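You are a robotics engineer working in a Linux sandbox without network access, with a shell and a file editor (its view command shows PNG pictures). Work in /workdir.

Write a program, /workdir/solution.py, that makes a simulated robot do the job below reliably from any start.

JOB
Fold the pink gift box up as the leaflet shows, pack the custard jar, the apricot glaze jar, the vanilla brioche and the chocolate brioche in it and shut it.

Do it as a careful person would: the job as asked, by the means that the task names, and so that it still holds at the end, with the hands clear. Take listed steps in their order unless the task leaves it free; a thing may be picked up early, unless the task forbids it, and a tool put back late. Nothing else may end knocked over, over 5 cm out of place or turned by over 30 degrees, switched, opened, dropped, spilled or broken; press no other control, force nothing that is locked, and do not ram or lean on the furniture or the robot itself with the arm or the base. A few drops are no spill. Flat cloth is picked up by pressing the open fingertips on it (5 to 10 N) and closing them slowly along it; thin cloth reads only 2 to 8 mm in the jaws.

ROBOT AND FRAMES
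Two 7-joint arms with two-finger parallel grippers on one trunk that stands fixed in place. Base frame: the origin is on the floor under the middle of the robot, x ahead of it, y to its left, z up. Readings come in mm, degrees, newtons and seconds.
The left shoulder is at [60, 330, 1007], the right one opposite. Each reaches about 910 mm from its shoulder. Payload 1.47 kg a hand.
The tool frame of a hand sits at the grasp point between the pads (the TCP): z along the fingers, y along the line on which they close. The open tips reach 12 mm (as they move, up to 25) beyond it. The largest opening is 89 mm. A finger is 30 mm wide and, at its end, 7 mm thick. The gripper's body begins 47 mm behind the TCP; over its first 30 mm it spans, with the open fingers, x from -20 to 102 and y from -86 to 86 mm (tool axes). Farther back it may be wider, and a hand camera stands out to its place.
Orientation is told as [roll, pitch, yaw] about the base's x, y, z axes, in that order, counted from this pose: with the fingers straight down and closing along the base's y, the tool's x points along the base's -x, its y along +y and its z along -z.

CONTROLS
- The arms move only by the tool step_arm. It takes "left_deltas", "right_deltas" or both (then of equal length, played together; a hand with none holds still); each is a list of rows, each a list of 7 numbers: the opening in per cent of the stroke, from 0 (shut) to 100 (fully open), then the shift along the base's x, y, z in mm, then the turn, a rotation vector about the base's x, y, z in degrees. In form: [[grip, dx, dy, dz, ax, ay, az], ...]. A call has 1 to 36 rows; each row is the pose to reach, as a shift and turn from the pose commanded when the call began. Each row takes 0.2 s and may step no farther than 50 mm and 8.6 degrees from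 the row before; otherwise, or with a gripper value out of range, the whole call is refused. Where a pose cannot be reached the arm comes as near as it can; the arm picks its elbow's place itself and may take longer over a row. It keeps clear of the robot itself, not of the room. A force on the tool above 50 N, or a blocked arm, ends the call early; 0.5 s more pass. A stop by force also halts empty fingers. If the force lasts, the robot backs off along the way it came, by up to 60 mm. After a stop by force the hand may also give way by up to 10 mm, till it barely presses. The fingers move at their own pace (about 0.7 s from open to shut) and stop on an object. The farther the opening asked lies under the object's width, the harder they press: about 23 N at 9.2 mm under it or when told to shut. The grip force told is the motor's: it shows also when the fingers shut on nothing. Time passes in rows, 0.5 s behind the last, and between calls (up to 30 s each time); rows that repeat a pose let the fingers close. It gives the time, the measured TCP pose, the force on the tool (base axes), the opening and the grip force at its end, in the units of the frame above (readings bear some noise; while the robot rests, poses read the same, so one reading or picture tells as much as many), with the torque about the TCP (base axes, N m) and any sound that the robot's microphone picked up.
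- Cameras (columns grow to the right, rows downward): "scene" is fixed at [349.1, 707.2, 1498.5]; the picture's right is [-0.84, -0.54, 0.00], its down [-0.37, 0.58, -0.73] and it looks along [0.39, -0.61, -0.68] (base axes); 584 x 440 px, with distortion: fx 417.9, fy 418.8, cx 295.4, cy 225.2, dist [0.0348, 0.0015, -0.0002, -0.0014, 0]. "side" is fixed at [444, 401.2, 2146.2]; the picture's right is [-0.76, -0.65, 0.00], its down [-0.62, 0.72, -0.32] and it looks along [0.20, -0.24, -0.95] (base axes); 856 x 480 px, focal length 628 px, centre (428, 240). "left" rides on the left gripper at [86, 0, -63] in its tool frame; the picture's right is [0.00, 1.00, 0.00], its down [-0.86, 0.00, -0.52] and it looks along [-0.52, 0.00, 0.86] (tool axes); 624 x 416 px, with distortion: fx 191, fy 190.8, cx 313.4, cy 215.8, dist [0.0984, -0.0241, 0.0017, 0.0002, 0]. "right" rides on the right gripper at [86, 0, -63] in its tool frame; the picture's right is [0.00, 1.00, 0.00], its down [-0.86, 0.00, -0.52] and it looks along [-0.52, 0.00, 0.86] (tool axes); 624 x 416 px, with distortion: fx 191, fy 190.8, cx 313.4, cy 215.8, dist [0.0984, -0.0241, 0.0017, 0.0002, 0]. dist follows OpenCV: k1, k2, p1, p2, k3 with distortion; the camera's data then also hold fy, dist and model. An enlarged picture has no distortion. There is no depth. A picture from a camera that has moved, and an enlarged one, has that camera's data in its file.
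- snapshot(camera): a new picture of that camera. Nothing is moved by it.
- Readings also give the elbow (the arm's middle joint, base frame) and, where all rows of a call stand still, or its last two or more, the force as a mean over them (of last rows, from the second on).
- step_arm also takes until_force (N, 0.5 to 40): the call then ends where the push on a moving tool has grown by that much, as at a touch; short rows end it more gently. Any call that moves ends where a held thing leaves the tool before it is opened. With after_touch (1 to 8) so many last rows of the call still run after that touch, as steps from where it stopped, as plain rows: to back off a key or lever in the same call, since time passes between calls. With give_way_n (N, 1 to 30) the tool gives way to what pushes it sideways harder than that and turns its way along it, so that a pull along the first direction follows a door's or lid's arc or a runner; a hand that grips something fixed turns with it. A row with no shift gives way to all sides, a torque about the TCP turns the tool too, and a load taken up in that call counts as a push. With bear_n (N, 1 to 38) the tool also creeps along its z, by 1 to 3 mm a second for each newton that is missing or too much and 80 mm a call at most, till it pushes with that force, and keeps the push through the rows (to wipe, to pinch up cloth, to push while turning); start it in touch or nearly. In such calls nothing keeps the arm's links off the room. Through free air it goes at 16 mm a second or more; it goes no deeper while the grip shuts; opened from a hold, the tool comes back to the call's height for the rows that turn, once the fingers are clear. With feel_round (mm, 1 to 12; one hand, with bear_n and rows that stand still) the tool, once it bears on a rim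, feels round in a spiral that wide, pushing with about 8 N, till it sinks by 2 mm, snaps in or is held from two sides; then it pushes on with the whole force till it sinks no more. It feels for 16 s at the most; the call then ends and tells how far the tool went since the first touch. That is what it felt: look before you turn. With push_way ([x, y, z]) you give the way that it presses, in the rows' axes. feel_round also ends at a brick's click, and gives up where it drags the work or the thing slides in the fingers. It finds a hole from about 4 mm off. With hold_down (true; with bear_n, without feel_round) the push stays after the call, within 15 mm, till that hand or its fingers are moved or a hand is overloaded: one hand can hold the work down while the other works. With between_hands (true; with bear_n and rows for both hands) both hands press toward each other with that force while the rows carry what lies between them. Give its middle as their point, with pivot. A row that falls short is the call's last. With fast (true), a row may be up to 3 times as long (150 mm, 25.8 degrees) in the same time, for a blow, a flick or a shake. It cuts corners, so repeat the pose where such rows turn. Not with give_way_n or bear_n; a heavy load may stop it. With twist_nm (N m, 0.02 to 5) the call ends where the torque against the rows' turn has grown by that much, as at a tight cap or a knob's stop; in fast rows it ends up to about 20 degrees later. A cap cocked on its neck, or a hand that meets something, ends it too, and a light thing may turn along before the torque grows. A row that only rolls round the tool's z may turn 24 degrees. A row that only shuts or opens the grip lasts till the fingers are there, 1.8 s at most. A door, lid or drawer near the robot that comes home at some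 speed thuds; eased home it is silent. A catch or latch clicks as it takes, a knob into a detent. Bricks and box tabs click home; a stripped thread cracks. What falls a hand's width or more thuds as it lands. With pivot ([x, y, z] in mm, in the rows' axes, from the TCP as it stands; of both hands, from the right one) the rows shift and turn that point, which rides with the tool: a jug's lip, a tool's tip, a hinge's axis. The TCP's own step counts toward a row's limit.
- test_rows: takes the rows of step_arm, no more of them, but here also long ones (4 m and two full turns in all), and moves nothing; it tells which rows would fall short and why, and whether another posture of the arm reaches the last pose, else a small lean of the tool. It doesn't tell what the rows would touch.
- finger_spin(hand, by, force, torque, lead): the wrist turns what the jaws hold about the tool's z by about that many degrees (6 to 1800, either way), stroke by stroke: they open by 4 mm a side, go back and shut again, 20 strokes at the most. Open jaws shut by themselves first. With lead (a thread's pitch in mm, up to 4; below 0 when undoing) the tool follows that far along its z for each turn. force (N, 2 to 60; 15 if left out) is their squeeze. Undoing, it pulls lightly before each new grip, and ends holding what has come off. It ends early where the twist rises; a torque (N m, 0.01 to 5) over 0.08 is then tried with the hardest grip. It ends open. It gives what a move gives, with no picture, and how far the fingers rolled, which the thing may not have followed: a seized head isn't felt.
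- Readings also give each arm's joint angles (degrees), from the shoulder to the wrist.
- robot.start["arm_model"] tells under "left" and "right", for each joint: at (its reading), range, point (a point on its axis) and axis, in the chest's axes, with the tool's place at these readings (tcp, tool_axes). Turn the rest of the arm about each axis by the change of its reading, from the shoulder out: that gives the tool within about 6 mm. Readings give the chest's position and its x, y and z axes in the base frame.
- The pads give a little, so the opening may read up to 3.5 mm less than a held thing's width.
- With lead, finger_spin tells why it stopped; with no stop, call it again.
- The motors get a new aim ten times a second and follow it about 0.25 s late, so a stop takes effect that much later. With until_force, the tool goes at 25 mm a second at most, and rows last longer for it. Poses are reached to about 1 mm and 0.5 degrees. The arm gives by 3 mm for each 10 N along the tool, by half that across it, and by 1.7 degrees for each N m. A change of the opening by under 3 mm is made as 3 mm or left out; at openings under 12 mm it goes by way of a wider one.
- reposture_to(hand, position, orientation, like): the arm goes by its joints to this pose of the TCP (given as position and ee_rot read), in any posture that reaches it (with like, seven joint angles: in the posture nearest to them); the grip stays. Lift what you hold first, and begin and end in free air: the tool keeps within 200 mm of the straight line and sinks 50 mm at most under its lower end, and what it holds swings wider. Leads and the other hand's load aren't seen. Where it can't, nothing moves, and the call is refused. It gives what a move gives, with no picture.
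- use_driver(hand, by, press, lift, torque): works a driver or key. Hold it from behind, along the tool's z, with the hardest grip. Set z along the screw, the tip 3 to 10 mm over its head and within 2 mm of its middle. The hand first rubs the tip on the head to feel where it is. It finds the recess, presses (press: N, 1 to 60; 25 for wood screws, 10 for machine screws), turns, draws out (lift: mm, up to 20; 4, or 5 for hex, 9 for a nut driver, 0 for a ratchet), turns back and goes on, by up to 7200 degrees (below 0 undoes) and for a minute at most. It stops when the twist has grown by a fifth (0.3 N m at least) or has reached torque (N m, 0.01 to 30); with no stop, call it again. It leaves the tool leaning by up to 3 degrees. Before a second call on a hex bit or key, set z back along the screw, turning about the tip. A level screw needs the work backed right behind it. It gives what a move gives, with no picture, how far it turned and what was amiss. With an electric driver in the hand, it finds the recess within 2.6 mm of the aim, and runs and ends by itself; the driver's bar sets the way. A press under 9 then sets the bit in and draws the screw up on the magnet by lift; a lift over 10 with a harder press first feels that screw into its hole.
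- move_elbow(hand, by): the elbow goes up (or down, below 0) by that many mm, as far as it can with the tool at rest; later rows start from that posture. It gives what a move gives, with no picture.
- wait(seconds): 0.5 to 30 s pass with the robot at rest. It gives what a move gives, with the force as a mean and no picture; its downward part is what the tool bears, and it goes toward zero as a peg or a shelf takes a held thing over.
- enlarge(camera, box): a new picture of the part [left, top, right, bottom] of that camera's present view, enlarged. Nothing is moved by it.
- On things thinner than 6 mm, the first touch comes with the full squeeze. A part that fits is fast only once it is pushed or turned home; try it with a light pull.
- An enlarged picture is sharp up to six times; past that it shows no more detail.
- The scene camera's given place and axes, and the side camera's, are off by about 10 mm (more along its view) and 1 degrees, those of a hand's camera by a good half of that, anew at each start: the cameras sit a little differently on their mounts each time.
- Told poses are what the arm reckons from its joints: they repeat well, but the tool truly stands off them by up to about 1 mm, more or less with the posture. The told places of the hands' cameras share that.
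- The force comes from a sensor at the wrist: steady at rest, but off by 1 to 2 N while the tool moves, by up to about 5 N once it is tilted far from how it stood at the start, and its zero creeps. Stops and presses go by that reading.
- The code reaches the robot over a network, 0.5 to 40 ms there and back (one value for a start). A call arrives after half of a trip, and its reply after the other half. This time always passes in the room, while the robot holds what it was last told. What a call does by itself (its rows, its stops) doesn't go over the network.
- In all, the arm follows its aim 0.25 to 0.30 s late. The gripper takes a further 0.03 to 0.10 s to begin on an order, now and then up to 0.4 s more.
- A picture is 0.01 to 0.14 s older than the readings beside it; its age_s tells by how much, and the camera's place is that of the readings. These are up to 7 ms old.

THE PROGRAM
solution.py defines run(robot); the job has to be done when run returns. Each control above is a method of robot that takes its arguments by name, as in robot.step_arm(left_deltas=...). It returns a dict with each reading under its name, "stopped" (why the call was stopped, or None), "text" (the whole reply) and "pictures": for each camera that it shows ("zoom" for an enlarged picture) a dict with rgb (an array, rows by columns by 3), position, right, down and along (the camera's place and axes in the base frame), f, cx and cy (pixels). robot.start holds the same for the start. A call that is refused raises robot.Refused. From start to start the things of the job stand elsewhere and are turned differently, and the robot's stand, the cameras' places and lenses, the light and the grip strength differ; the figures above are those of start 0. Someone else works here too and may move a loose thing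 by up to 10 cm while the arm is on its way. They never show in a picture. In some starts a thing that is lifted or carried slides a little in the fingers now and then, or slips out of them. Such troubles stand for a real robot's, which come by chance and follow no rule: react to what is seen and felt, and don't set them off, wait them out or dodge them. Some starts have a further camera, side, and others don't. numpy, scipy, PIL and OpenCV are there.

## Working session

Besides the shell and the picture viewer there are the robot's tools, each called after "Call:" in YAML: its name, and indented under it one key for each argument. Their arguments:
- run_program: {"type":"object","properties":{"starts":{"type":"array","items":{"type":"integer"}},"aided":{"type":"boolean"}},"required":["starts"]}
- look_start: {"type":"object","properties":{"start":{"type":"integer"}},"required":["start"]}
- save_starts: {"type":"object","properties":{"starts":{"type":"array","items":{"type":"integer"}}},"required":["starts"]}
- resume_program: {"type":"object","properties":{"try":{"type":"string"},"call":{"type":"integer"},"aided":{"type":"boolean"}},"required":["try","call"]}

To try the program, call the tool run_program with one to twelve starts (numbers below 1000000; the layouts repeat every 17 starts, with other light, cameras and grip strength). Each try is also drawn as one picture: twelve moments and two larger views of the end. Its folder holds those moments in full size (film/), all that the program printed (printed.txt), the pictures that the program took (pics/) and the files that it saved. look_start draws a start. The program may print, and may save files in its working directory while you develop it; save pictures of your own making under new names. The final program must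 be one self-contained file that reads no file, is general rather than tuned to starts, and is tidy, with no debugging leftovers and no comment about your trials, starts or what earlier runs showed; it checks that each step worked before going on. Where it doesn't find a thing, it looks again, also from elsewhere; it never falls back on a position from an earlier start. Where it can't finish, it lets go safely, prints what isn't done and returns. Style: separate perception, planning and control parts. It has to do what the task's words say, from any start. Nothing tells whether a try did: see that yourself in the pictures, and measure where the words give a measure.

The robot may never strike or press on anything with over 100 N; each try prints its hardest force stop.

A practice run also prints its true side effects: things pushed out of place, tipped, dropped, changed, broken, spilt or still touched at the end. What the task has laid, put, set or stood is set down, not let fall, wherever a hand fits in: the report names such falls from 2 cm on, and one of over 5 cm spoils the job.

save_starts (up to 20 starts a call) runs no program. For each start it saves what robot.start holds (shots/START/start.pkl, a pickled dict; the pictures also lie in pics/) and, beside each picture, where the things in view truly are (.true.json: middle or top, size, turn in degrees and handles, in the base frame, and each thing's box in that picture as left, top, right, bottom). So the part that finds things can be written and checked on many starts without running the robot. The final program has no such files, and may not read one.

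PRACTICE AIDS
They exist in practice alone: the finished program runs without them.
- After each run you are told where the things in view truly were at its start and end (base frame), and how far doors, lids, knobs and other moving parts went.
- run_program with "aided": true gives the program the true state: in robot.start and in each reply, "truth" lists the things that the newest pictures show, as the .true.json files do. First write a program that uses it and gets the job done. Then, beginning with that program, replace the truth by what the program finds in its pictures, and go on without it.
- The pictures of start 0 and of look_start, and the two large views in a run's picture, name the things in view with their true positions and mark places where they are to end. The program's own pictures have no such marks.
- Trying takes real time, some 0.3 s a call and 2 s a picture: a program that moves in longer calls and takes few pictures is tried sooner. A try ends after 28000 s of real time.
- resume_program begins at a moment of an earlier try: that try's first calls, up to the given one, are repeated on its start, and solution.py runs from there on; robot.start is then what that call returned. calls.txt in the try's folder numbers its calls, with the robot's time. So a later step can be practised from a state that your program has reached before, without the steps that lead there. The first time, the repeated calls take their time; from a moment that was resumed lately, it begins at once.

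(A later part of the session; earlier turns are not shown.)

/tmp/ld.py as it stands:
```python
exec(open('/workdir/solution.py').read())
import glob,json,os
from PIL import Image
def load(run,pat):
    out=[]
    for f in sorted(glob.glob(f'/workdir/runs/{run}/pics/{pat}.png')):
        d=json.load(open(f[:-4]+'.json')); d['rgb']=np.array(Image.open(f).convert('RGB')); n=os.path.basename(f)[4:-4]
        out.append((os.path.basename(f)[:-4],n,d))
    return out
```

Call:
run_program:
  starts: [2,5,10,11,12,4]
  aided: true

```text
start 2: the program ran to its end; ended at 152 s after 100 calls; force stops 0; side effects: none; picture: runs/082_start2/film.png
truly, at the start (base frame, mm): pink gift box middle [510.0, 241.0, 741.0], turned -106.0 degrees; custard jar middle [641.0, -63.0, 774.0], turned 93.0 degrees; pink gift box inside top [514.0, 240.0, 743.0], turned -106.0 degrees; apricot glaze jar middle [556.0, -158.0, 774.0], turned 93.0 degrees; vanilla brioche middle [646.0, -153.0, 774.0], turned -87.0 degrees; chocolate brioche middle [551.0, -69.0, 774.0], turned -87.0 degrees; pink gift box back wall middle [606.0, 213.0, 741.0], turned to -0.0 degrees (shut 90.0, open 0.0); pink gift box left back ear middle [640.0, 338.0, 741.0], turned to 0.0 degrees (shut 90.0, open 0.0); pink gift box right back ear middle [569.0, 90.0, 741.0], turned to 0.0 degrees (shut 90.0, open 0.0); pink gift box lid middle [700.0, 186.0, 741.0], turned to -0.0 degrees (shut 90.0, open 0.0); pink gift box left outer wall middle [549.0, 375.0, 741.0], turned to 0.0 degrees (shut 90.0, open 0.0); pink gift box right outer wall middle [472.0, 107.0, 741.0], turned to 0.0 degrees (shut 90.0, open 0.0); pink gift box front wall middle [415.0, 269.0, 741.0], turned to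 0.0 degrees (shut 90.0, open 0.0); pink gift box left lid wing middle [734.0, 300.0, 741.0], turned to 0.0 degrees (shut 90.0, open 0.0); pink gift box left wall top middle [560.0, 412.0, 741.0], turned to 0.0 degrees (shut 90.0, open 0.0); pink gift box right lid wing middle [668.0, 72.0, 741.0], turned to 0.0 degrees (shut 90.0, open 0.0)
truly, at the end (base frame, mm): pink gift box middle [511.0, 241.0, 741.0], turned -106.0 degrees; custard jar middle [641.0, -63.0, 774.0], turned 93.0 degrees; pink gift box inside top [515.0, 240.0, 743.0], turned -106.0 degrees; apricot glaze jar middle [556.0, -158.0, 774.0], turned 93.0 degrees; vanilla brioche middle [646.0, -153.0, 774.0], turned -87.0 degrees; chocolate brioche middle [551.0, -69.0, 774.0], turned -87.0 degrees; pink gift box left outer wall middle [549.0, 375.0, 742.0], turned to 0.0 degrees (shut 90.0, open 0.0); pink gift box back wall middle [607.0, 213.0, 741.0], turned to -0.0 degrees (shut 90.0, open 0.0); pink gift box front wall middle [415.0, 268.0, 742.0], turned to 0.0 degrees (shut 90.0, open 0.0); pink gift box left back ear middle [641.0, 338.0, 742.0], turned to 0.0 degrees (shut 90.0, open 0.0); pink gift box left front ear middle [452.0, 392.0, 742.0], turned to 0.0 degrees (shut 90.0, open 0.0); pink gift box left wall top middle [560.0, 412.0, 742.0], turned to -0.0 degrees (shut 90.0, open 0.0); pink gift box left inner wall middle [571.0, 449.0, 742.0], turned to -0.0 degrees (shut 90.0, open 0.0); pink gift box right outer wall middle [472.0, 107.0, 742.0], turned to 0.0 degrees (shut 90.0, open 0.0); pink gift box right back ear middle [569.0, 90.0, 742.0], turned to 0.0 degrees (shut 90.0, open 0.0); pink gift box right front ear middle [381.0, 144.0, 742.0], turned to 0.0 degrees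 (shut 90.0, open 0.0)
truly, parts that move: pink gift box back wall turns from 90 (shut) to 0 (open) degrees: -0 at the start, -0 to -0 on the way, -0 at the end; pink gift box left back ear turns from 90 (shut) to 0 (open) degrees: 0 at the start, 0 to 0 on the way, 0 at the end; pink gift box right back ear turns from 90 (shut) to 0 (open) degrees: 0 at the start, 0 to 0 on the way, 0 at the end; pink gift box lid turns from 90 (shut) to 0 (open) degrees: -0 at the start, -0 to -0 on the way, -0 at the end; pink gift box left outer wall turns from 90 (shut) to 0 (open) degrees: 0 at the start, 0 to 0 on the way, 0 at the end; pink gift box right outer wall turns from 90 (shut) to 0 (open) degrees: 0 at the start, 0 to 0 on the way, 0 at the end; pink gift box front wall turns from 90 (shut) to 0 (open) degrees: 0 at the start, 0 to 0 on the way, 0 at the end; pink gift box left lid wing turns from 90 (shut) to 0 (open) degrees: 0 at the start, 0 to 0 on the way, 0 at the end
Trouble in finding the blank and the board: the board is not found
   TROUBLE at call 24 lines [1379, 1310]
Trouble in finding the blank and the board: the board is not found
   TROUBLE at call 49 lines [1379, 1310]
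Trouble in finding the blank and the board: the board is not found
   TROUBLE at call 74 lines [1379, 1310]
Trouble in finding the blank and the board: the board is not found
   TROUBLE at call 99 lines [1379, 1310]

start 5: the program ran to its end; ended at 770 s after 344 calls; force stops 0; side effects: none; picture: runs/082_start5/film.png
truly, at the start (base frame, mm): pink gift box middle [575.0, 218.0, 741.0], turned -77.0 degrees; custard jar middle [618.0, -290.0, 774.0], turned -47.0 degrees; pink gift box inside top [579.0, 219.0, 743.0], turned -77.0 degrees; apricot glaze jar middle [623.0, -163.0, 774.0], turned -47.0 degrees; vanilla brioche middle [557.0, -224.0, 774.0], turned 133.0 degrees; chocolate brioche middle [684.0, -229.0, 774.0], turned 133.0 degrees; small serving board middle [621.0, -227.0, 746.0], turned -47.0 degrees; pink gift box front wall middle [478.0, 196.0, 741.0], turned to 0.0 degrees (shut 90.0, open 0.0); pink gift box left front ear middle [450.0, 321.0, 741.0], turned to -0.0 degrees (shut 90.0, open 0.0); pink gift box right front ear middle [508.0, 70.0, 741.0], turned to -0.0 degrees (shut 90.0, open 0.0); pink gift box left outer wall middle [544.0, 353.0, 741.0], turned to 0.0 degrees (shut 90.0, open 0.0); pink gift box right outer wall middle [606.0, 82.0, 741.0], turned to 0.0 degrees (shut 90.0, open 0.0); pink gift box left wall top middle [535.0, 391.0, 741.0], turned to 0.0 degrees (shut 90.0, open 0.0); pink gift box right wall top middle [615.0, 45.0, 741.0], turned to 0.0 degrees (shut 90.0, open 0.0); pink gift box back wall middle [672.0, 240.0, 741.0], turned to -0.0 degrees (shut 90.0, open 0.0); pink gift box left inner wall middle [526.0, 429.0, 741.0], turned to 0.0 degrees (shut 90.0, open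 0.0)
truly, at the end (base frame, mm): pink gift box middle [586.0, 115.0, 741.0], turned -87.0 degrees; custard jar middle [614.0, -323.0, 774.0], turned -52.0 degrees; pink gift box inside top [590.0, 115.0, 743.0], turned -87.0 degrees; apricot glaze jar middle [630.0, -197.0, 774.0], turned -52.0 degrees; vanilla brioche middle [559.0, -250.0, 774.0], turned 127.0 degrees; chocolate brioche middle [685.0, -266.0, 774.0], turned 128.0 degrees; pink gift box tuck flap middle [701.0, 120.0, 964.0], turned to -0.0 degrees (shut 90.0, open 0.0); pink gift box left lid wing middle [677.0, 238.0, 872.0], turned to -4.8 degrees (shut 90.0, open 0.0); pink gift box lid middle [680.0, 119.0, 872.0], turned to -0.0 degrees (shut 90.0, open 0.0); pink gift box right lid wing middle [685.0, 1.0, 872.0], turned to 0.0 degrees (shut 90.0, open 0.0); pink gift box front wall middle [516.0, 112.0, 776.0], turned to 80.3 degrees (shut 90.0, open 0.0); pink gift box right front ear middle [549.0, 10.0, 780.0], turned to 83.0 degrees (shut 90.0, open 0.0); pink gift box left inner wall middle [577.0, 325.0, 767.0], turned to -1.6 degrees (shut 90.0, open 0.0); pink gift box right back ear middle [634.0, 14.0, 781.0], turned to 82.9 degrees (shut 90.0, open 0.0); pink gift box left back ear middle [626.0, 223.0, 781.0], turned to 77.6 degrees (shut 90.0, open 0.0); pink gift box left front ear middle [540.0, 217.0, 780.0], turned to 82.0 degrees (shut 90.0, open 0.0)
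truly, parts that move: pink gift box front wall turns from 90 (shut) to 0 (open) degrees: 0 at the start, -4.6 to 134.6 on the way, 80.3 at the end; pink gift box left front ear turns from 90 (shut) to 0 (open) degrees: -0 at the start, -0.7 to 140.1 on the way, 82 at the end; pink gift box right front ear turns from 90 (shut) to 0 (open) degrees: -0 at the start, -0.7 to 140.6 on the way, 83 at the end; pink gift box left outer wall turns from 90 (shut) to 0 (open) degrees: 0 at the start, 0 to 12.9 on the way, 3.3 at the end; pink gift box right outer wall turns from 90 (shut) to 0 (open) degrees: 0 at the start, 0 to 14.3 on the way, 0.1 at the end; pink gift box left wall top turns from 90 (shut) to 0 (open) degrees: 0 at the start, -0.1 to 38.5 on the way, 28.2 at the end; pink gift box right wall top turns from 90 (shut) to 0 (open) degrees: 0 at the start, 0 to 1.1 on the way, 0.8 at the end; pink gift box back wall turns from 90 (shut) to 0 (open) degrees: -0 at the start, -0.9 to 137.4 on the way, 77.2 at the end
wall resume 74 t=157
  see #79 box 535.1,157.6,-0.7 ag0.91/273 err(0.1,-1.4,0.3)
  see #87 box 538.2,159.5,-0.4 ag0.98/646 err(0.2,-0.5,0.6)
  see #107 box 546.8,159.4,2.8 ag0.98/562 err(-0.2,-0.6,-0.2) front=80/80 back=77 lid=0/1
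== 3 done: folding the front wall resume 106 t=249
  see #120 box 545.7,156.1,0.5 ag0.94/445 err(0.7,-1.9,0.5) back=75/75 lid=0/1 Lfe=-0/-1 Lbe=-1
  see #147 box 545.0,155.0,0.5 ag0.99/646 err(-0.0,-2.0,0.5) front=80/80 back=67 lid=-1/0 Lfe=82/82 Lbe=77/79 Lw=-6/-5
== 4 done: folding the left ears resume 146 t=342
  see #160 box 546.2,216.4,0.3 ag0.98/332 err(0.2,-1.6,0.3) back=68/67 lid=-1/0 Rfe=-4/-1 Rbe=-2
  see #179 box 547.2,218.0,0.4 ag0.97/643 err(0.2,-1.0,0.4) front=82/80 back=69 lid=-2/0 Rfe=82/83 Rbe=82/83 Rw=-1/0
== 5 done: folding the right ears resume 178 t=421
  see #192 box 575.4,174.9,0.2 ag0.93/673 err(-0.6,-1.1,0.2) front=81/80 back=69 lid=-1/0
  see #210 box 576.4,174.1,0.4 ag0.97/508 err(0.4,-1.9,0.4) back=91/90
  see #234 box 580.5,176.9,-0.8 ag0.63/678 err(4.5,0.9,-0.8) (front=90/80) lid=-13/0 (Lfe=90/82) (Lbe=90/79) Lo=-10 Lt=93 (Li=90/-1) (Rfe=90/83) (Rbe=90/83)
Trouble in folding the left wall: the left wall is not locked
   TROUBLE at call 234 lines [1606, 1591, 1310]
  see #238 box 576.3,174.5,0.4 ag0.93/682 err(0.3,-1.5,0.4) front=81/80 back=80 lid=-1/0 (Lfe=90/82) (Lbe=90/79) Lo=3 Lt=39 Li=-1/-1 (Rfe=90/83) (Rbe=90/83)
  see #256 box 576.8,173.7,0.7 ag0.88/496 err(-0.2,-1.3,0.7) back=91/90
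  see #280 box 581.2,175.3,-0.4 ag0.62/686 err(4.2,0.3,-0.4) (front=90/80) lid=-14/0 (Lfe=90/82) (Lbe=90/79) Lo=-7 Lt=92 (Li=90/0) (Rfe=90/83) (Rbe=90/83)
Trouble in folding the left wall: the left wall is not locked
   TROUBLE at call 280 lines [1606, 1591, 1310]
  see #284 box 577.4,172.8,0.6 ag0.92/676 err(0.4,-2.2,0.6) front=81/80 back=80 lid=-1/0 (Lfe=90/82) (Lbe=90/79) Lo=5 Lt=45 Li=-6/0 (Rfe=90/83) (Rbe=90/83)
  see #302 box 578.1,170.4,1.2 ag0.84/502 err(0.1,-2.6,0.2) back=91/90
  see #326 box 582.4,173.7,0.2 ag0.64/685 err(3.4,0.7,-0.8) (front=90/80) lid=-14/-0 (Lfe=90/82) (Lbe=90/78) Lo=-6 Lt=90 (Li=90/0) (Rfe=90/83) (Rbe=90/83)
Trouble in folding the left wall: the left wall is not locked
   TROUBLE at call 326 lines [1606, 1591, 1310]
  see #330 box 579.2,171.3,1.1 ag0.92/679 err(0.2,-1.7,0.1) front=81/80 back=80 lid=-2/-0 (Lfe=90/82) (Lbe=90/78) Lo=5 Lt=45 Li=-6/0 (Rfe=90/83) (Rbe=90/83)
Trouble in folding the left wall: the right ears are not in the hand
   TROUBLE at call 341 lines [1602, 1540, 1310]

start 10: the program ran to its end; ended at 861 s after 412 calls; force stops 0; side effects: none; picture: runs/082_start10/film.png
truly, at the start (base frame, mm): pink gift box middle [525.0, 111.0, 741.0], turned -113.0 degrees; custard jar middle [576.0, -208.0, 774.0], turned 122.0 degrees; pink gift box inside top [529.0, 109.0, 743.0], turned -113.0 degrees; apricot glaze jar middle [547.0, -332.0, 774.0], turned 122.0 degrees; vanilla brioche middle [623.0, -284.0, 774.0], turned -58.0 degrees; chocolate brioche middle [499.0, -255.0, 774.0], turned -58.0 degrees; pink gift box right front ear middle [384.0, 31.0, 741.0], turned to -0.0 degrees (shut 90.0, open 0.0); pink gift box right outer wall middle [470.0, -17.0, 741.0], turned to 0.0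 degrees (shut 90.0, open 0.0); pink gift box front wall middle [434.0, 150.0, 741.0], turned to 0.0 degrees (shut 90.0, open 0.0); pink gift box right wall top middle [454.0, -53.0, 741.0], turned to 0.0 degrees (shut 90.0, open 0.0); pink gift box right inner wall middle [439.0, -88.0, 741.0], turned to 0.0 degrees (shut 90.0, open 0.0); small serving board middle [561.0, -270.0, 746.0], turned 122.0 degrees; pink gift box right back ear middle [564.0, -47.0, 741.0], turned to 0.0 degrees (shut 90.0, open 0.0); pink gift box back wall middle [617.0, 71.0, 741.0], turned to -0.0 degrees (shut 90.0, open 0.0); pink gift box left front ear middle [486.0, 268.0, 741.0], turned to -0.0 degrees (shut 90.0, open 0.0); pink gift box left outer wall middle [580.0, 238.0, 741.0], turned to 0.0 degrees (shut 90.0, open 0.0)
truly, at the end (base frame, mm): pink gift box middle [484.0, 118.0, 741.0], turned -88.0 degrees; custard jar middle [514.0, 159.0, 765.0], turned 83.0 degrees; pink gift box inside top [488.0, 118.0, 743.0], turned -88.0 degrees; apricot glaze jar middle [518.0, 79.0, 765.0], turned 122.0 degrees; vanilla brioche middle [457.0, 156.0, 765.0], turned -61.0 degrees; chocolate brioche middle [461.0, 77.0, 765.0], turned -65.0 degrees; pink gift box left wall top middle [480.0, 218.0, 812.0], turned to 92.4 degrees (shut 90.0, open 0.0); pink gift box right wall top middle [487.0, 18.0, 812.0], turned to 93.2 degrees (shut 90.0, open 0.0); pink gift box left front ear middle [444.0, 216.0, 776.0], turned to 89.6 degrees (shut 90.0, open 0.0); pink gift box right front ear middle [452.0, 16.0, 776.0], turned to 89.6 degrees (shut 90.0, open 0.0); pink gift box left lid wing middle [481.0, 210.0, 783.0], turned to 89.2 degrees (shut 90.0, open 0.0); pink gift box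 lid middle [484.0, 118.0, 810.0], turned to 91.2 degrees (shut 90.0, open 0.0); pink gift box left outer wall middle [480.0, 221.0, 777.0], turned to 89.6 degrees (shut 90.0, open 0.0); pink gift box left inner wall middle [480.0, 214.0, 777.0], turned to 87.0 degrees (shut 90.0, open 0.0); pink gift box right lid wing middle [488.0, 25.0, 783.0], turned to 89.2 degrees (shut 90.0, open 0.0); pink gift box right outer wall middle [488.0, 14.0, 777.0], turned to 89.6 degrees (shut 90.0, open 0.0)
truly, parts that move: pink gift box right front ear turns from 90 (shut) to 0 (open) degrees: -0 at the start, -0.7 to 143.3 on the way, 89.6 at the end; pink gift box right outer wall turns from 90 (shut) to 0 (open) degrees: 0 at the start, 0 to 90.3 on the way, 89.6 at the end; pink gift box front wall turns from 90 (shut) to 0 (open) degrees: 0 at the start, -4.7 to 134.5 on the way, 89.3 at the end; pink gift box right wall top turns from 90 (shut) to 0 (open) degrees: 0 at the start, 0 to 98.7 on the way, 93.2 at the end; pink gift box right inner wall turns from 90 (shut) to 0 (open) degrees: 0 at the start, 0 to 100.6 on the way, 86.2 at the end; pink gift box right back ear turns from 90 (shut) to 0 (open) degrees: 0 at the start, -1 to 140 on the way, 89.6 at the end; pink gift box back wall turns from 90 (shut) to 0 (open) degrees: -0 at the start, -1 to 137.9 on the way, 90.9 at the end; pink gift box left front ear turns from 90 (shut) to 0 (open) degrees: -0 at the start, -0.7 to 139.1 on the way, 89.6 at the end
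4 done: folding the left ears resume 133 t=316
  see #147 box 471.0,174.8,-0.5 ag0.98/288 err(-0.0,-0.2,-0.5) back=70/69 lid=-1/0 Rfe=-3/-1 Rbe=-2
  see #166 box 473.0,176.0,-0.0 ag0.96/662 err(1.0,0.0,-0.0) front=80/80 back=71 lid=-3/0 Rfe=82/85 Rbe=81/83 Rw=-1/0
== 5 done: folding the right ears resume 165 t=394
  see #181 box 585.6,123.1,-0.1 ag0.96/696 err(0.6,-0.9,-0.1) front=82/80 back=70 lid=-3/0
  see #199 box 586.9,122.2,-0.1 ag0.96/480 err(0.9,-1.8,-0.1) back=92/90 (lid=-3/0)
   #208 step heard: click, click
   #209 step left hand out of reach, approached as far as the arm can: row 1 (row 1: the arm can't take that pose from this posture; short by 0.0 mm and 3.0 degrees)
  see #221 box 587.6,121.8,-0.6 ag0.93/659 err(0.6,-1.2,-0.6) lid=1/0 Lo=89/90 Lt=90/93 (Li=90/86) (Rfe=90/85)
== 6 done: folding the left wall resume 220 t=500
   F #231 L1561 [ 0  0 -1] [ -9 -13  35]
   F #232 L1562 [0 0 6] [ -8 -11  36]
   #237 step heard: click, click
  see #254 box 492.7,120.8,-0.3 ag0.97/682 err(0.7,-1.2,-0.3) lid=-8/-8 (Lt=90/93) Ro=92/90 Rt=90/93
== 7 done: folding the right wall resume 253 t=574
  see #274 box 491.3,122.1,0.2 ag0.98/371 err(-0.7,-0.9,0.2) lid=-9/-8 (Rt=90/93) (Ri=90/86)
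== 8 done: packing the custard jar resume 275 t=612
  see #295 box 491.0,119.7,0.3 ag0.97/384 err(-0.0,-1.3,0.3) lid=-8/-8 (Rt=90/93) (Ri=90/86)
== 9 done: packing the apricot glaze jar resume 296 t=647
  see #315 box 489.5,122.9,-0.6 ag0.96/380 err(-0.5,-1.1,0.4) lid=-8/-8 (Rt=90/93) (Ri=90/86)
== 10 done: packing the vanilla brioche resume 316 t=678
  see #335 box 487.9,119.7,0.1 ag0.95/397 err(-0.1,-0.3,0.1) lid=-8/-8 (Rt=90/93) (Ri=90/86)
== 11 done: packing the chocolate brioche resume 336 t=707
  see #342 box 489.4,119.3,-0.5 ag0.96/669 err(1.4,-0.7,-0.5) lid=-7/-8 tuck=-1/-0 (Lt=90/93) (Li=90/86) (Rt=90/93)
  see #363 box 492.3,117.3,-0.0 ag0.98/718 err(1.3,-0.7,-0.0) lid=-7/-8 tuck=78/79 (Li=90/87) (Rt=90/93)
== 12 done: folding the tuck flap resume 362 t=772
  see #381 box 494.0,116.8,0.7 ag0.97/687 err(1.0,-1.2,-0.3) lid=12/10 tuck=79/79 Lw=36/36 (Li=90/87) Rw=39/37 (Rt=90/93)
== 13 done: folding the lid's wings resume 380 t=810
  see #397 box 478.9,115.8,0.5 ag0.82/508 err(-2.1,-1.2,-0.5) lid=52/49 tuck=79/79 (Li=90/87) (Rt=90/93)
  see #405 box 481.5,115.8,1.9 ag0.78/461 err(-2.5,-2.2,-0.1) lid=72/69 tuck=109/104 (Li=90/87)
  see #413 box 484.8,116.7,2.0 ag0.93/639 err(0.8,-1.3,0.0) lid=90/91 (Li=90/87) (Rt=90/93)
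== 14 done: shutting the lid resume 412 t=861

start 11: the program ran to its end; ended at 924 s after 463 calls; force stops 0; side effects: gb vanilla on the floor; gb chocolate on the floor; gb custard on the floor; picture: runs/082_start11/film.png
truly, at the start (base frame, mm): pink gift box middle [550.0, 340.0, 741.0], turned -107.0 degrees; custard jar middle [769.0, -93.0, 774.0], turned 61.0 degrees; pink gift box inside top [554.0, 339.0, 743.0], turned -107.0 degrees; apricot glaze jar middle [647.0, -128.0, 774.0], turned 61.0 degrees; vanilla brioche middle [725.0, -172.0, 774.0], turned -119.0 degrees; chocolate brioche middle [691.0, -50.0, 774.0], turned -119.0 degrees; pink gift box right front ear middle [418.0, 246.0, 741.0], turned to -0.0 degrees (shut 90.0, open 0.0); pink gift box right wall top middle [497.0, 170.0, 741.0], turned to 0.0 degrees (shut 90.0, open 0.0); pink gift box right outer wall middle [509.0, 207.0, 741.0], turned to 0.0 degrees (shut 90.0, open 0.0); pink gift box right inner wall middle [486.0, 134.0, 741.0], turned to 0.0 degrees (shut 90.0, open 0.0); pink gift box front wall middle [455.0, 370.0, 741.0], turned to 0.0 degrees (shut 90.0, open 0.0); pink gift box right back ear middle [605.0, 188.0, 741.0], turned to 0.0 degrees (shut 90.0, open 0.0); pink gift box back wall middle [645.0, 310.0, 741.0], turned to -0.0 degrees (shut 90.0, open 0.0); pink gift box left front ear middle [495.0, 492.0, 741.0], turned to -0.0 degrees (shut 90.0, open 0.0); pink gift box right lid wing middle [704.0, 167.0, 741.0], turned to 0.0 degrees (shut 90.0, open 0.0)
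truly, at the end (base frame, mm): pink gift box middle [267.0, 115.0, 127.0], turned 28.0 degrees; custard jar middle [287.0, 287.0, 24.0], turned -179.0 degrees; pink gift box inside top [266.0, 114.0, 123.0], turned 28.0 degrees; apricot glaze jar middle [251.0, 149.0, 51.0], turned 60.0 degrees; vanilla brioche middle [279.0, 237.0, 31.0], turned 8.0 degrees; chocolate brioche middle [335.0, 224.0, 27.0], turned -103.0 degrees
truly, parts that move: pink gift box right front ear turns from 90 (shut) to 0 (open) degrees: -0 at the start, -0.1 to 144.3 on the way, 89.6 at the end; pink gift box right wall top turns from 90 (shut) to 0 (open) degrees: 0 at the start, 0 to 96.2 on the way, 95.4 at the end; pink gift box right outer wall turns from 90 (shut) to 0 (open) degrees: 0 at the start, 0 to 90.4 on the way, 89.6 at the end; pink gift box right inner wall turns from 90 (shut) to 0 (open) degrees: 0 at the start, 0 to 100.3 on the way, 84.4 at the end; pink gift box front wall turns from 90 (shut) to 0 (open) degrees: 0 at the start, -4.6 to 134.1 on the way, 89.9 at the end; pink gift box right back ear turns from 90 (shut) to 0 (open) degrees: 0 at the start, -1.2 to 140.2 on the way, 89.6 at the end; pink gift box back wall turns from 90 (shut) to 0 (open) degrees: -0 at the start, -1 to 138.1 on the way, 90.1 at the end; pink gift box left front ear turns from 90 (shut) to 0 (open) degrees: -0 at the start, -0.1 to 138.3 on the way, 89.6 at the end
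94) (Ri=90/86)
== 10 done: packing the vanilla brioche resume 322 t=693
  see #341 box 530.2,214.1,-0.8 ag0.91/447 err(-0.8,1.1,0.2) lid=-7/-7 (Rt=90/94) (Ri=90/86)
== 11 done: packing the chocolate brioche resume 342 t=724
  see #347 box 530.5,214.9,-0.9 ag0.95/589 err(-0.5,1.9,0.1) lid=-6/-7 tuck=-2/-0 (Lw=-8/-5) (Lt=90/94) (Li=90/86) (Rt=90/94)
  see #368 box 531.1,215.7,-1.0 ag0.95/638 err(-0.9,1.7,0.0) lid=-6/-7 tuck=77/79 (Lw=-8/-5) (Lt=90/93) (Rt=90/94)
== 12 done: folding the tuck flap resume 367 t=789
  see #385 box 531.7,217.1,-3.3 ag0.95/615 err(-0.3,1.1,-0.3) lid=12/10 tuck=78/79 Lw=39/37 (Lt=90/93) Rw=34/36 (Rt=90/93)
== 13 done: folding the lid's wings resume 384 t=826
   F #393 L1756 [  8 -10  42] [4 1 3]
   F #396 L1761 [-7  4 27] [0 0 0]
  see #401 box 434.9,250.2,84.9 ag0.73/425 err(-1.1,2.2,178.9) lid=19/32 tuck=73/82 (Lw=88/172) (Lt=90/93) (Li=90/87)
  see #409 box 434.9,250.2,84.9 ag0.06/461 err(-1.1,5.2,-178.1) TILT32 lid=69/76 tuck=97/78 (Lw=88/165) (Lt=90/93) (Li=90/87)
  see #413 box 434.9,250.2,84.9 ag0.11/375 err(-0.1,5.2,-178.1) TILT32 lid=69/77 tuck=97/78 (Lw=88/164) (Lt=90/93) (Li=90/87)
  see #418 box 434.9,250.2,84.9 ag0.19/519 err(-0.1,4.2,-178.1) TILT32 lid=69/77 tuck=97/78 (Lw=88/164) (Li=90/87)
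Trouble in shutting the lid: the box does not show as it should
   TROUBLE at call 418 lines [1782, 1346]
   #419 step heard: thud, thud, thud, thud
  see #426 box 434.9,250.2,84.9 ag0.00/598 err(168.9,136.2,-33.1) TILT120 lid=69 tuck=97
  see #431 box 434.9,250.2,84.9 ag0.00/546 err(168.9,136.2,-33.1) TILT120 lid=69 tuck=97
  see #436 box 434.9,250.2,84.9 ag0.00/702 err(168.9,135.2,-33.1) TILT120 lid=69 tuck=97
Trouble in shutting the lid: the box does not show as it should
   TROUBLE at call 436 lines [1346]
  see #440 box 434.9,250.2,84.9 ag0.00/599 err(168.9,135.2,-33.1) TILT120 lid=69 tuck=97
  see #445 box 434.9,250.2,84.9 ag0.00/544 err(168.9,135.2,-33.1) TILT120 lid=69 tuck=97
  see #450 box 434.9,250.2,84.9 ag0.00/702 err(168.9,135.2,-33.1) TILT120 lid=69 tuck=97
Trouble in shutting the lid: the box does not show as it should
   TROUBLE at call 450 lines [1346]
  see #454 box 434.9,250.2,84.9 ag0.00/600 err(168.9,135.2,-33.1) TILT120 lid=69 tuck=97
  see #459 box 434.9,250.2,84.9 ag0.00/545 err(168.9,135.2,-33.1) TILT120 lid=69 tuck=97
  see #464 box 434.9,250.2,84.9 ag0.00/702 err(167.9,135.2,-33.1) TILT120 lid=69 tuck=97
Trouble in shutting the lid: the box does not show as it should
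   TROUBLE at call 464 lines [1346]

start 12: the program ran to its end; ended at 740 s after 382 calls; force stops 0; side effects: gb vanilla broken; picture: runs/082_start12/film.png
truly, at the start (base frame, mm): pink gift box middle [475.0, 268.0, 741.0], turned -102.0 degrees; custard jar middle [445.0, -73.0, 774.0], turned 171.0 degrees; pink gift box inside top [479.0, 267.0, 743.0], turned -102.0 degrees; apricot glaze jar middle [520.0, -175.0, 774.0], turned 171.0 degrees; vanilla brioche middle [534.0, -86.0, 774.0], turned -9.0 degrees; chocolate brioche middle [431.0, -162.0, 774.0], turned -9.0 degrees; small serving board middle [483.0, -124.0, 746.0], turned 171.0 degrees; pink gift box right front ear middle [352.0, 163.0, 741.0], turned to -0.0 degrees (shut 90.0, open 0.0); pink gift box front wall middle [378.0, 289.0, 741.0], turned to 0.0 degrees (shut 90.0, open 0.0); pink gift box right outer wall middle [446.0, 132.0, 741.0], turned to 0.0 degrees (shut 90.0, open 0.0); pink gift box right inner wall middle [430.0, 57.0, 741.0], turned to 0.0 degrees (shut 90.0, open 0.0); pink gift box right wall top middle [438.0, 94.0, 741.0], turned to 0.0 degrees (shut 90.0, open 0.0); pink gift box right back ear middle [544.0, 122.0, 741.0], turned to 0.0 degrees (shut 90.0, open 0.0); pink gift box back wall middle [572.0, 247.0, 741.0], turned to -0.0 degrees (shut 90.0, open 0.0); pink gift box left front ear middle [406.0, 415.0, 741.0], turned to -0.0 degrees (shut 90.0, open 0.0); pink gift box left outer wall middle [504.0, 404.0, 741.0], turned to 0.0 degrees (shut 90.0, open 0.0)
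truly, at the end (base frame, mm): pink gift box middle [491.0, 204.0, 741.0], turned -90.0 degrees; custard jar middle [502.0, 245.0, 765.0], turned 78.0 degrees; pink gift box inside top [495.0, 204.0, 743.0], turned -90.0 degrees; apricot glaze jar middle [521.0, 162.0, 765.0], turned 150.0 degrees; vanilla brioche middle [546.0, -12.0, 764.0], turned -10.0 degrees; chocolate brioche middle [431.0, -162.0, 774.0], turned -9.0 degrees; pink gift box right lid wing middle [565.0, 85.0, 875.0], turned to 0.0 degrees (shut 90.0, open 0.0); small serving board middle [483.0, -124.0, 746.0], turned 171.0 degrees; pink gift box right wall top middle [491.0, 104.0, 812.0], turned to 93.1 degrees (shut 90.0, open 0.0); pink gift box right front ear middle [456.0, 104.0, 776.0], turned to 89.6 degrees (shut 90.0, open 0.0); pink gift box right outer wall middle [491.0, 101.0, 777.0], turned to 89.6 degrees (shut 90.0, open 0.0); pink gift box right inner wall middle [491.0, 108.0, 777.0], turned to 86.4 degrees (shut 90.0, open 0.0); pink gift box right back ear middle [526.0, 104.0, 776.0], turned to 89.6 degrees (shut 90.0, open 0.0); pink gift box left lid wing middle [568.0, 323.0, 874.0], turned to -5.1 degrees (shut 90.0, open 0.0); pink gift box tuck flap middle [579.0, 204.0, 968.0], turned to -0.0 degrees (shut 90.0, open 0.0); pink gift box left wall top middle [491.0, 304.0, 812.0], turned to 94.0 degrees (shut 90.0, open 0.0)
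truly, parts that move: pink gift box right front ear turns from 90 (shut) to 0 (open) degrees: -0 at the start, -1.9 to 138.2 on the way, 89.6 at the end; pink gift box front wall turns from 90 (shut) to 0 (open) degrees: 0 at the start, -4.7 to 135.4 on the way, 90.4 at the end; pink gift box right outer wall turns from 90 (shut) to 0 (open) degrees: 0 at the start, 0 to 90.4 on the way, 89.6 at the end; pink gift box right inner wall turns from 90 (shut) to 0 (open) degrees: 0 at the start, 0 to 101.6 on the way, 86.4 at the end; pink gift box right wall top turns from 90 (shut) to 0 (open) degrees: 0 at the start, 0 to 93.1 on the way, 93.1 at the end; pink gift box right back ear turns from 90 (shut) to 0 (open) degrees: 0 at the start, -1.2 to 140.3 on the way, 89.6 at the end; pink gift box back wall turns from 90 (shut) to 0 (open) degrees: -0 at the start, -0.9 to 137.7 on the way, 89.3 at the end; pink gift box left front ear turns from 90 (shut) to 0 (open) degrees: -0 at the start, -1.9 to 139.5 on the way, 89.6 at the end
 err(1.0,-1.5,-0.3) front=84/81 back=66 lid=-2/0 (Lfe=85/82)
  see #190 box 564.2,239.1,-0.1 ag0.98/467 err(1.2,-1.9,-0.1) back=91/89
   #199 step heard: click, click
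   #200 step left hand out of reach, approached as far as the arm can: row 1 (row 1: the arm can't take that pose from this posture; short by 0.0 mm and 4.0 degrees)
  see #213 box 564.7,239.0,-0.3 ag0.94/676 err(0.7,-2.0,-0.3) lid=-1/0 Lo=90/90 Lt=97/94 (Li=90/85) (Rfe=90/82)
== 6 done: folding the left wall resume 212 t=492
   #229 step heard: click, click
   #230 step right hand out of reach, approached as far as the arm can: row 1 (row 1: the arm is stretched; short by 0.0 mm and 3.0 degrees)
  see #246 box 493.3,204.3,-0.4 ag0.96/638 err(1.3,-1.7,-0.4) lid=-8/-8 (Lt=90/94) Ro=93/90 Rt=90/93
== 7 done: folding the right wall resume 245 t=564
   #258 step right hand out of reach, approached as far as the arm can: row 10 (row 10: joint 1, 6 at its end ; short by 5.0 mm and 4.0 degrees)
   elbow right [175. -74. -93. 121.  66. -95. -67.]
   #259 move right hand out of reach, approached as far as the arm can: row 1
Trouble in packing the custard jar: a pose is out of reach
   TROUBLE at call 259 lines [1693, 1683, 1205]
   #260 step right hand out of reach, approached as far as the arm can: row 10 (row 10: joint 1, 6 at its end ; short by 6.0 mm and 0.0 degrees)
  see #268 box 492.6,204.5,-0.1 ag0.93/461 err(0.6,-1.5,-0.1) lid=-9/-8 (Rt=90/93) (Ri=90/86)
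  see #289 box 492.0,206.0,-0.3 ag0.92/461 err(0.0,-2.0,-0.3) lid=-9/-8 (Rt=90/93) (Ri=90/86)
== 8 done: packing the custard jar resume 290 t=640
  see #310 box 491.4,202.3,0.0 ag0.92/468 err(0.4,-1.7,0.0) lid=-8/-8 (Rt=90/93) (Ri=90/86)
== 9 done: packing the apricot glaze jar resume 311 t=674
Trouble in packing the vanilla brioche: the vanilla brioche is not found
   TROUBLE at call 323 lines [1692, 1659, 1655]
  see #329 box 491.4,202.3,-0.0 ag0.93/469 err(0.4,-1.7,-0.0) lid=-9/-8 (Rt=90/93) (Ri=90/86)
Trouble in packing the vanilla brioche: the vanilla brioche is not found
   TROUBLE at call 343 lines [1692, 1659, 1655]
  see #349 box 491.3,202.6,0.0 ag0.95/465 err(0.3,-1.4,0.0) lid=-9/-8 (Rt=90/93) (Ri=90/86)
Trouble in packing the vanilla brioche: the vanilla brioche is not found
   TROUBLE at call 362 lines [1692, 1659, 1655]
  see #368 box 491.5,202.4,0.0 ag0.92/464 err(0.5,-1.6,0.0) lid=-8/-8 (Rt=90/93) (Ri=90/86)
Trouble in packing the vanilla brioche: the vanilla brioche is not found
   TROUBLE at call 381 lines [1692, 1659, 1655]

start 4: the program ran to its end; ended at 923 s after 450 calls; force stops 0; side effects: gb chocolate broken; picture: runs/082_start4/film.png
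truly, at the start (base frame, mm): pink gift box middle [569.0, 332.0, 741.0], turned -64.0 degrees; custard jar middle [574.0, -136.0, 774.0], turned 47.0 degrees; pink gift box inside top [572.0, 333.0, 743.0], turned -64.0 degrees; apricot glaze jar middle [447.0, -139.0, 774.0], turned 47.0 degrees; vanilla brioche middle [512.0, -201.0, 774.0], turned -133.0 degrees; chocolate brioche middle [509.0, -74.0, 774.0], turned -133.0 degrees; small serving board middle [511.0, -137.0, 746.0], turned 47.0 degrees; pink gift box front wall middle [479.0, 289.0, 741.0], turned to 0.0 degrees (shut 90.0, open 0.0); pink gift box left front ear middle [424.0, 405.0, 741.0], turned to -0.0 degrees (shut 90.0, open 0.0); pink gift box right front ear middle [536.0, 173.0, 741.0], turned to -0.0 degrees (shut 90.0, open 0.0); pink gift box left outer wall middle [508.0, 457.0, 741.0], turned to 0.0 degrees (shut 90.0, open 0.0); pink gift box right outer wall middle [629.0, 206.0, 741.0], turned to 0.0 degrees (shut 90.0, open 0.0); pink gift box left wall top middle [491.0, 492.0, 741.0], turned to 0.0 degrees (shut 90.0, open 0.0); pink gift box right wall top middle [646.0, 171.0, 741.0], turned to 0.0 degrees (shut 90.0, open 0.0); pink gift box left inner wall middle [475.0, 526.0, 741.0], turned to 0.0 degrees (shut 90.0, open 0.0); pink gift box back wall middle [658.0, 375.0, 741.0], turned to -0.0 degrees (shut 90.0, open 0.0)
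truly, at the end (base frame, mm): pink gift box middle [481.0, 219.0, 741.0], turned -90.0 degrees; custard jar middle [513.0, 257.0, 765.0], turned 27.0 degrees; pink gift box inside top [485.0, 219.0, 743.0], turned -90.0 degrees; apricot glaze jar middle [515.0, 178.0, 765.0], turned 60.0 degrees; vanilla brioche middle [458.0, 259.0, 765.0], turned -148.0 degrees; chocolate brioche middle [458.0, 178.0, 762.0], turned -168.0 degrees; pink gift box left wall top middle [480.0, 319.0, 812.0], turned to 92.9 degrees (shut 90.0, open 0.0); pink gift box right wall top middle [481.0, 118.0, 812.0], turned to 92.3 degrees (shut 90.0, open 0.0); pink gift box right front ear middle [446.0, 118.0, 776.0], turned to 89.6 degrees (shut 90.0, open 0.0); pink gift box left front ear middle [444.0, 319.0, 776.0], turned to 89.6 degrees (shut 90.0, open 0.0); pink gift box left lid wing middle [481.0, 311.0, 783.0], turned to 89.2 degrees (shut 90.0, open 0.0); pink gift box lid middle [481.0, 219.0, 810.0], turned to 91.2 degrees (shut 90.0, open 0.0); pink gift box left outer wall middle [480.0, 322.0, 777.0], turned to 89.6 degrees (shut 90.0, open 0.0); pink gift box right lid wing middle [482.0, 126.0, 783.0], turned to 89.2 degrees (shut 90.0, open 0.0); pink gift box left inner wall middle [480.0, 315.0, 777.0], turned to 86.5 degrees (shut 90.0, open 0.0); pink gift box right outer wall middle [481.0, 115.0, 777.0], turned to 89.6 degrees (shut 90.0, open 0.0)
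truly, parts that move: pink gift box front wall turns from 90 (shut) to 0 (open) degrees: 0 at the start, -4.6 to 135.1 on the way, 89.3 at the end; pink gift box left front ear turns from 90 (shut) to 0 (open) degrees: -0 at the start, -1.6 to 141.3 on the way, 89.6 at the end; pink gift box right front ear turns from 90 (shut) to 0 (open) degrees: -0 at the start, -1.6 to 139.4 on the way, 89.6 at the end; pink gift box left outer wall turns from 90 (shut) to 0 (open) degrees: 0 at the start, 0 to 90.4 on the way, 89.6 at the end; pink gift box right outer wall turns from 90 (shut) to 0 (open) degrees: 0 at the start, 0 to 90.4 on the way, 89.6 at the end; pink gift box left wall top turns from 90 (shut) to 0 (open) degrees: 0 at the start, -0.1 to 98 on the way, 92.9 at the end; pink gift box right wall top turns from 90 (shut) to 0 (open) degrees: 0 at the start, 0 to 92.5 on the way, 92.3 at the end; pink gift box left inner wall turns from 90 (shut) to 0 (open) degrees: 0 at the start, 0 to 100.5 on the way, 86.5 at the end
,-0.8,0.3) back=91/90
   #221 step heard: click, click
   #222 step left hand out of reach, approached as far as the arm can: row 1 (row 1: the arm can't take that pose from this posture; short by 0.0 mm and 5.0 degrees)
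  see #235 box 558.0,260.0,-0.1 ag0.94/679 err(-0.0,-1.0,-0.1) lid=1/0 Lo=90/90 Lt=90/93 (Li=90/86) (Rfe=90/82)
== 6 done: folding the left wall resume 234 t=528
   #244 test right hand would fall short: 17, 18 (row 16: the arm is stretched; short by 9.0 mm and 4.0 degrees; another posture of the arm reaches the last pose)
   #246 test right hand would fall short: 17, 18 (row 16: the arm is stretched; short by 9.0 mm and 4.0 degrees; another posture of the arm reaches the last pose)
   #258 step heard: click, click
  see #275 box 492.1,220.3,-0.2 ag0.96/642 err(0.1,-0.7,-0.2) lid=-8/-8 (Lt=90/93) Ro=92/90 Rt=90/92
== 7 done: folding the right wall resume 274 t=616
   #285 step stopped in row 3 (right hand): the held thing left the tool; 
Trouble in packing the custard jar: a thing slipped
   TROUBLE at call 285 lines [1692, 1675, 1205]
  see #291 box 492.0,220.9,-0.2 ag0.94/570 err(-0.0,-0.1,-0.2) lid=-8/-8 (Ri=90/87)
  see #312 box 491.8,222.3,-0.2 ag0.95/560 err(0.8,-0.7,-0.2) lid=-8/-8 (Ri=90/87)
== 8 done: packing the custard jar resume 313 t=679
  see #333 box 491.3,219.2,-0.1 ag0.94/575 err(0.3,-0.8,-0.1) lid=-8/-8 (Ri=90/87)
== 9 done: packing the apricot glaze jar resume 334 t=710
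  see #353 box 489.5,223.0,-1.2 ag0.93/559 err(0.5,-0.0,-0.2) lid=-8/-8 (Ri=90/87)
== 10 done: packing the vanilla brioche resume 354 t=742
  see #374 box 488.2,219.3,-0.5 ag0.91/570 err(0.2,-0.7,-0.5) lid=-8/-8 (Ri=90/87)
== 11 done: packing the chocolate brioche resume 375 t=773
  see #380 box 488.3,218.8,-0.5 ag0.94/655 err(0.3,-1.2,-0.5) lid=-8/-8 tuck=-0/-0 (Lt=90/93) (Li=90/86)
  see #401 box 491.1,218.1,-0.4 ag0.95/694 err(0.1,-0.9,-0.4) lid=-7/-8 tuck=78/78 (Lt=90/93) (Li=90/86)
== 12 done: folding the tuck flap resume 400 t=836
  see #419 box 492.1,216.9,-0.1 ag0.94/656 err(0.1,-1.1,-0.1) lid=11/10 tuck=79/78 Lw=37/36 (Lt=90/93) (Li=90/86) Rw=37/37
== 13 done: folding the lid's wings resume 418 t=872
  see #435 box 476.8,215.7,-1.2 ag0.96/439 err(-2.2,-2.3,-0.2) lid=52/49 tuck=79/78 (Lt=90/93) (Li=90/86)
  see #443 box 479.3,218.1,-0.4 ag0.88/404 err(-1.7,-0.9,-0.4) lid=71/69 tuck=98/104 (Lt=90/93) (Li=90/86)
  see #451 box 480.2,217.7,0.0 ag0.94/551 err(-0.8,-1.3,0.0) lid=90/91 (Lt=90/93) (Li=90/86)
== 14 done: shutting the lid resume 450 t=923
```

```bash
cd /workdir
head -20 runs/082_start5/printed.txt | cut -c1-200; echo; grep -v "  see" runs/082_start11/printed.txt | cut -c1-200 | head -30; cat sheet.py
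```

```text
  see #26 box 574.5,216.8,13.0 ag0.98/750 err(-0.5,-1.2,0.0)
survey #26 box 574.5,216.8,13.0 ag0.98/750 err(-0.5,-1.2,0.0)
   z 740.1 edge 461.2 yaw 0.1 [ 624. -231.] [('l', [-5.8, -2.9, 9.3, -0.6, 0.2, 0.3]), ('r', [-0.5, 0.1, 13.6, -0.4, 0.2, 0.5]), ('s', [1.6, -0.2, 11.4, -0.7, -0.4, 0.2])]
== 1 done: finding the blank and the board resume 25 t=38
  see #30 box 575.1,216.5,13.1 ag0.96/356 err(0.1,-1.5,0.1)
  see #38 box 546.6,166.1,2.2 ag0.98/762 err(-0.4,-0.9,0.2)
  see #42 box 547.0,166.1,2.2 ag0.92/354 err(0.0,-0.9,0.2)
  see #50 box 536.6,158.1,-0.6 ag0.98/753 err(-0.4,-0.9,0.4)
  see #75 box 534.9,157.8,-0.7 ag0.98/647 err(-0.1,-1.2,0.3) back=78 lid=1/1 Lbe=-1/-1 Lw=10/9 Rbe=-0/-1
== 2 done: folding the back wall resume 74 t=157
  see #79 box 535.1,157.6,-0.7 ag0.91/273 err(0.1,-1.4,0.3)
  see #87 box 538.2,159.5,-0.4 ag0.98/646 err(0.2,-0.5,0.6)
  see #107 box 546.8,159.4,2.8 ag0.98/562 err(-0.2,-0.6,-0.2) front=80/80 back=77 lid=0/1
== 3 done: folding the front wall resume 106 t=249
  see #120 box 545.7,156.1,0.5 ag0.94/445 err(0.7,-1.9,0.5) back=75/75 lid=0/1 Lfe=-0/-1 Lbe=-1
  see #147 box 545.0,155.0,0.5 ag0.99/646 err(-0.0,-2.0,0.5) front=80/80 back=67 lid=-1/0 Lfe=82/82 Lbe=77/79 Lw=-6/-5
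== 4 done: folding the left ears resume 146 t=342
  see #160 box 546.2,216.4,0.3 ag0.98/332 err(0.2,-1.6,0.3) back=68/67 lid=-1/0 Rfe=-4/-1 Rbe=-2
  see #179 box 547.2,218.0,0.4 ag0.97/643 err(0.2,-1.0,0.4) front=82/80 back=69 lid=-2/0 Rfe=82/83 Rbe=82/83 Rw=-1/0
== 5 done: folding the right ears resume 178 t=421

survey #27 box 549.4,340.3,-17.7 ag0.98/717 err(-0.6,0.3,-0.7)
   z 740.3 edge 409.8 yaw -0.3 [ 705. -119.] [('l', [-3.1, -1.6, 8.1, -0.4, -0.5, 0.4]), ('r', [-3.7, 0.8, 9.6, 0.4, -0.6, 0.3]), ('s', [-8.7, -8.2, 7.8, -0.2, 0.1, 0.6])]
== 1 done: finding the blank and the board resume 26 t=43
== 2 done: folding the back wall resume 63 t=140
== 3 done: folding the front wall resume 95 t=230
== 4 done: folding the left ears resume 135 t=321
== 5 done: folding the right ears resume 168 t=401
   #211 step heard: click, click
   #212 step left hand out of reach, approached as far as the arm can: row 1 (row 1: the arm can't take that pose from this posture; short by 0.0 mm and 4.0 degrees)
== 6 done: folding the left wall resume 222 t=505
   #231 test right hand would fall short: 16, 17, 18 (row 15: the arm is stretched; short by 6.0 mm and 5.0 degrees; another posture of the arm reaches the last pose)
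   #233 test right hand would fall short: 16, 17, 18 (row 15: the arm is stretched; short by 5.0 mm and 5.0 degrees; another posture of the arm reaches the last pose)
   #244 step heard: click, click
== 7 done: folding the right wall resume 260 t=587
== 8 done: packing the custard jar resume 281 t=625
== 9 done: packing the apricot glaze jar resume 302 t=660
== 10 done: packing the vanilla brioche resume 322 t=693
== 11 done: packing the chocolate brioche resume 342 t=724
== 12 done: folding the tuck flap resume 367 t=789
== 13 done: folding the lid's wings resume 384 t=826
   F #393 L1756 [  8 -10  42] [4 1 3]
   F #396 L1761 [-7  4 27] [0 0 0]
Trouble in shutting the lid: the box does not show as it should
   TROUBLE at call 418 lines [1782, 1346]
   #419 step heard: thud, thud, thud, thud
Trouble in shutting the lid: the box does not show as it should
   TROUBLE at call 436 lines [1346]
Trouble in shutting the lid: the box does not show as it should
   TROUBLE at call 450 lines [1346]
Trouble in shutting the lid: the box does not show as it should
import sys,glob,os
from PIL import Image, ImageDraw
# sheet.py run_glob cols width [pattern...]
d=sorted(glob.glob('runs/'+sys.argv[1]+'*'))[-1]; cols=int(sys.argv[2]); W=int(sys.argv[3])
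fs=sorted(f for f in glob.glob(d+'/pics/*.png') if not os.path.basename(f).startswith('000'))
if len(sys.argv)>4:
    sel=eval(sys.argv[4]); fs=fs[sel] if isinstance(sel,slice) else [fs[i] for i in sel]
H=int(W*0.72); rows=(len(fs)+cols-1)//cols
m=Image.new('RGB',(cols*W,rows*H))
for i,f in enumerate(fs):
    im=Image.open(f).convert('RGB'); s=min(W/im.width,H/im.height); im=im.resize((int(im.width*s),int(im.height*s)),Image.LANCZOS)
    im=im.point(lambda v:int(255*(v/255)**0.8))
    ImageDraw.Draw(im).text((3,3),os.path.basename(f)[:-4],fill=(255,255,0)); m.paste(im,((i%cols)*W,(i//cols)*H))
m.save('view/s.png'); print(len(fs))
```

```bash
cd /workdir; cat > /tmp/b.py <<'E'
exec(open('/tmp/ld.py').read())
P=load('082_start2','0[01]*')
print([p[0] for p in P])
ims=[cv2.resize(d['rgb'],(468,312)) for n,c,d in P if n[:3]<'016'][:12]
while len(ims)%3: ims.append(ims[0]*0)
Image.fromarray(np.vstack([np.hstack(ims[i:i+3]) for i in range(0,len(ims),3)])).save('view/s.png')
E
python3 /tmp/b.py
```

```text
['000_left', '000_right', '000_scene', '000_side', '001_scene', '002_left', '003_right', '010_left', '011_right', '015_left', '016_right']
```

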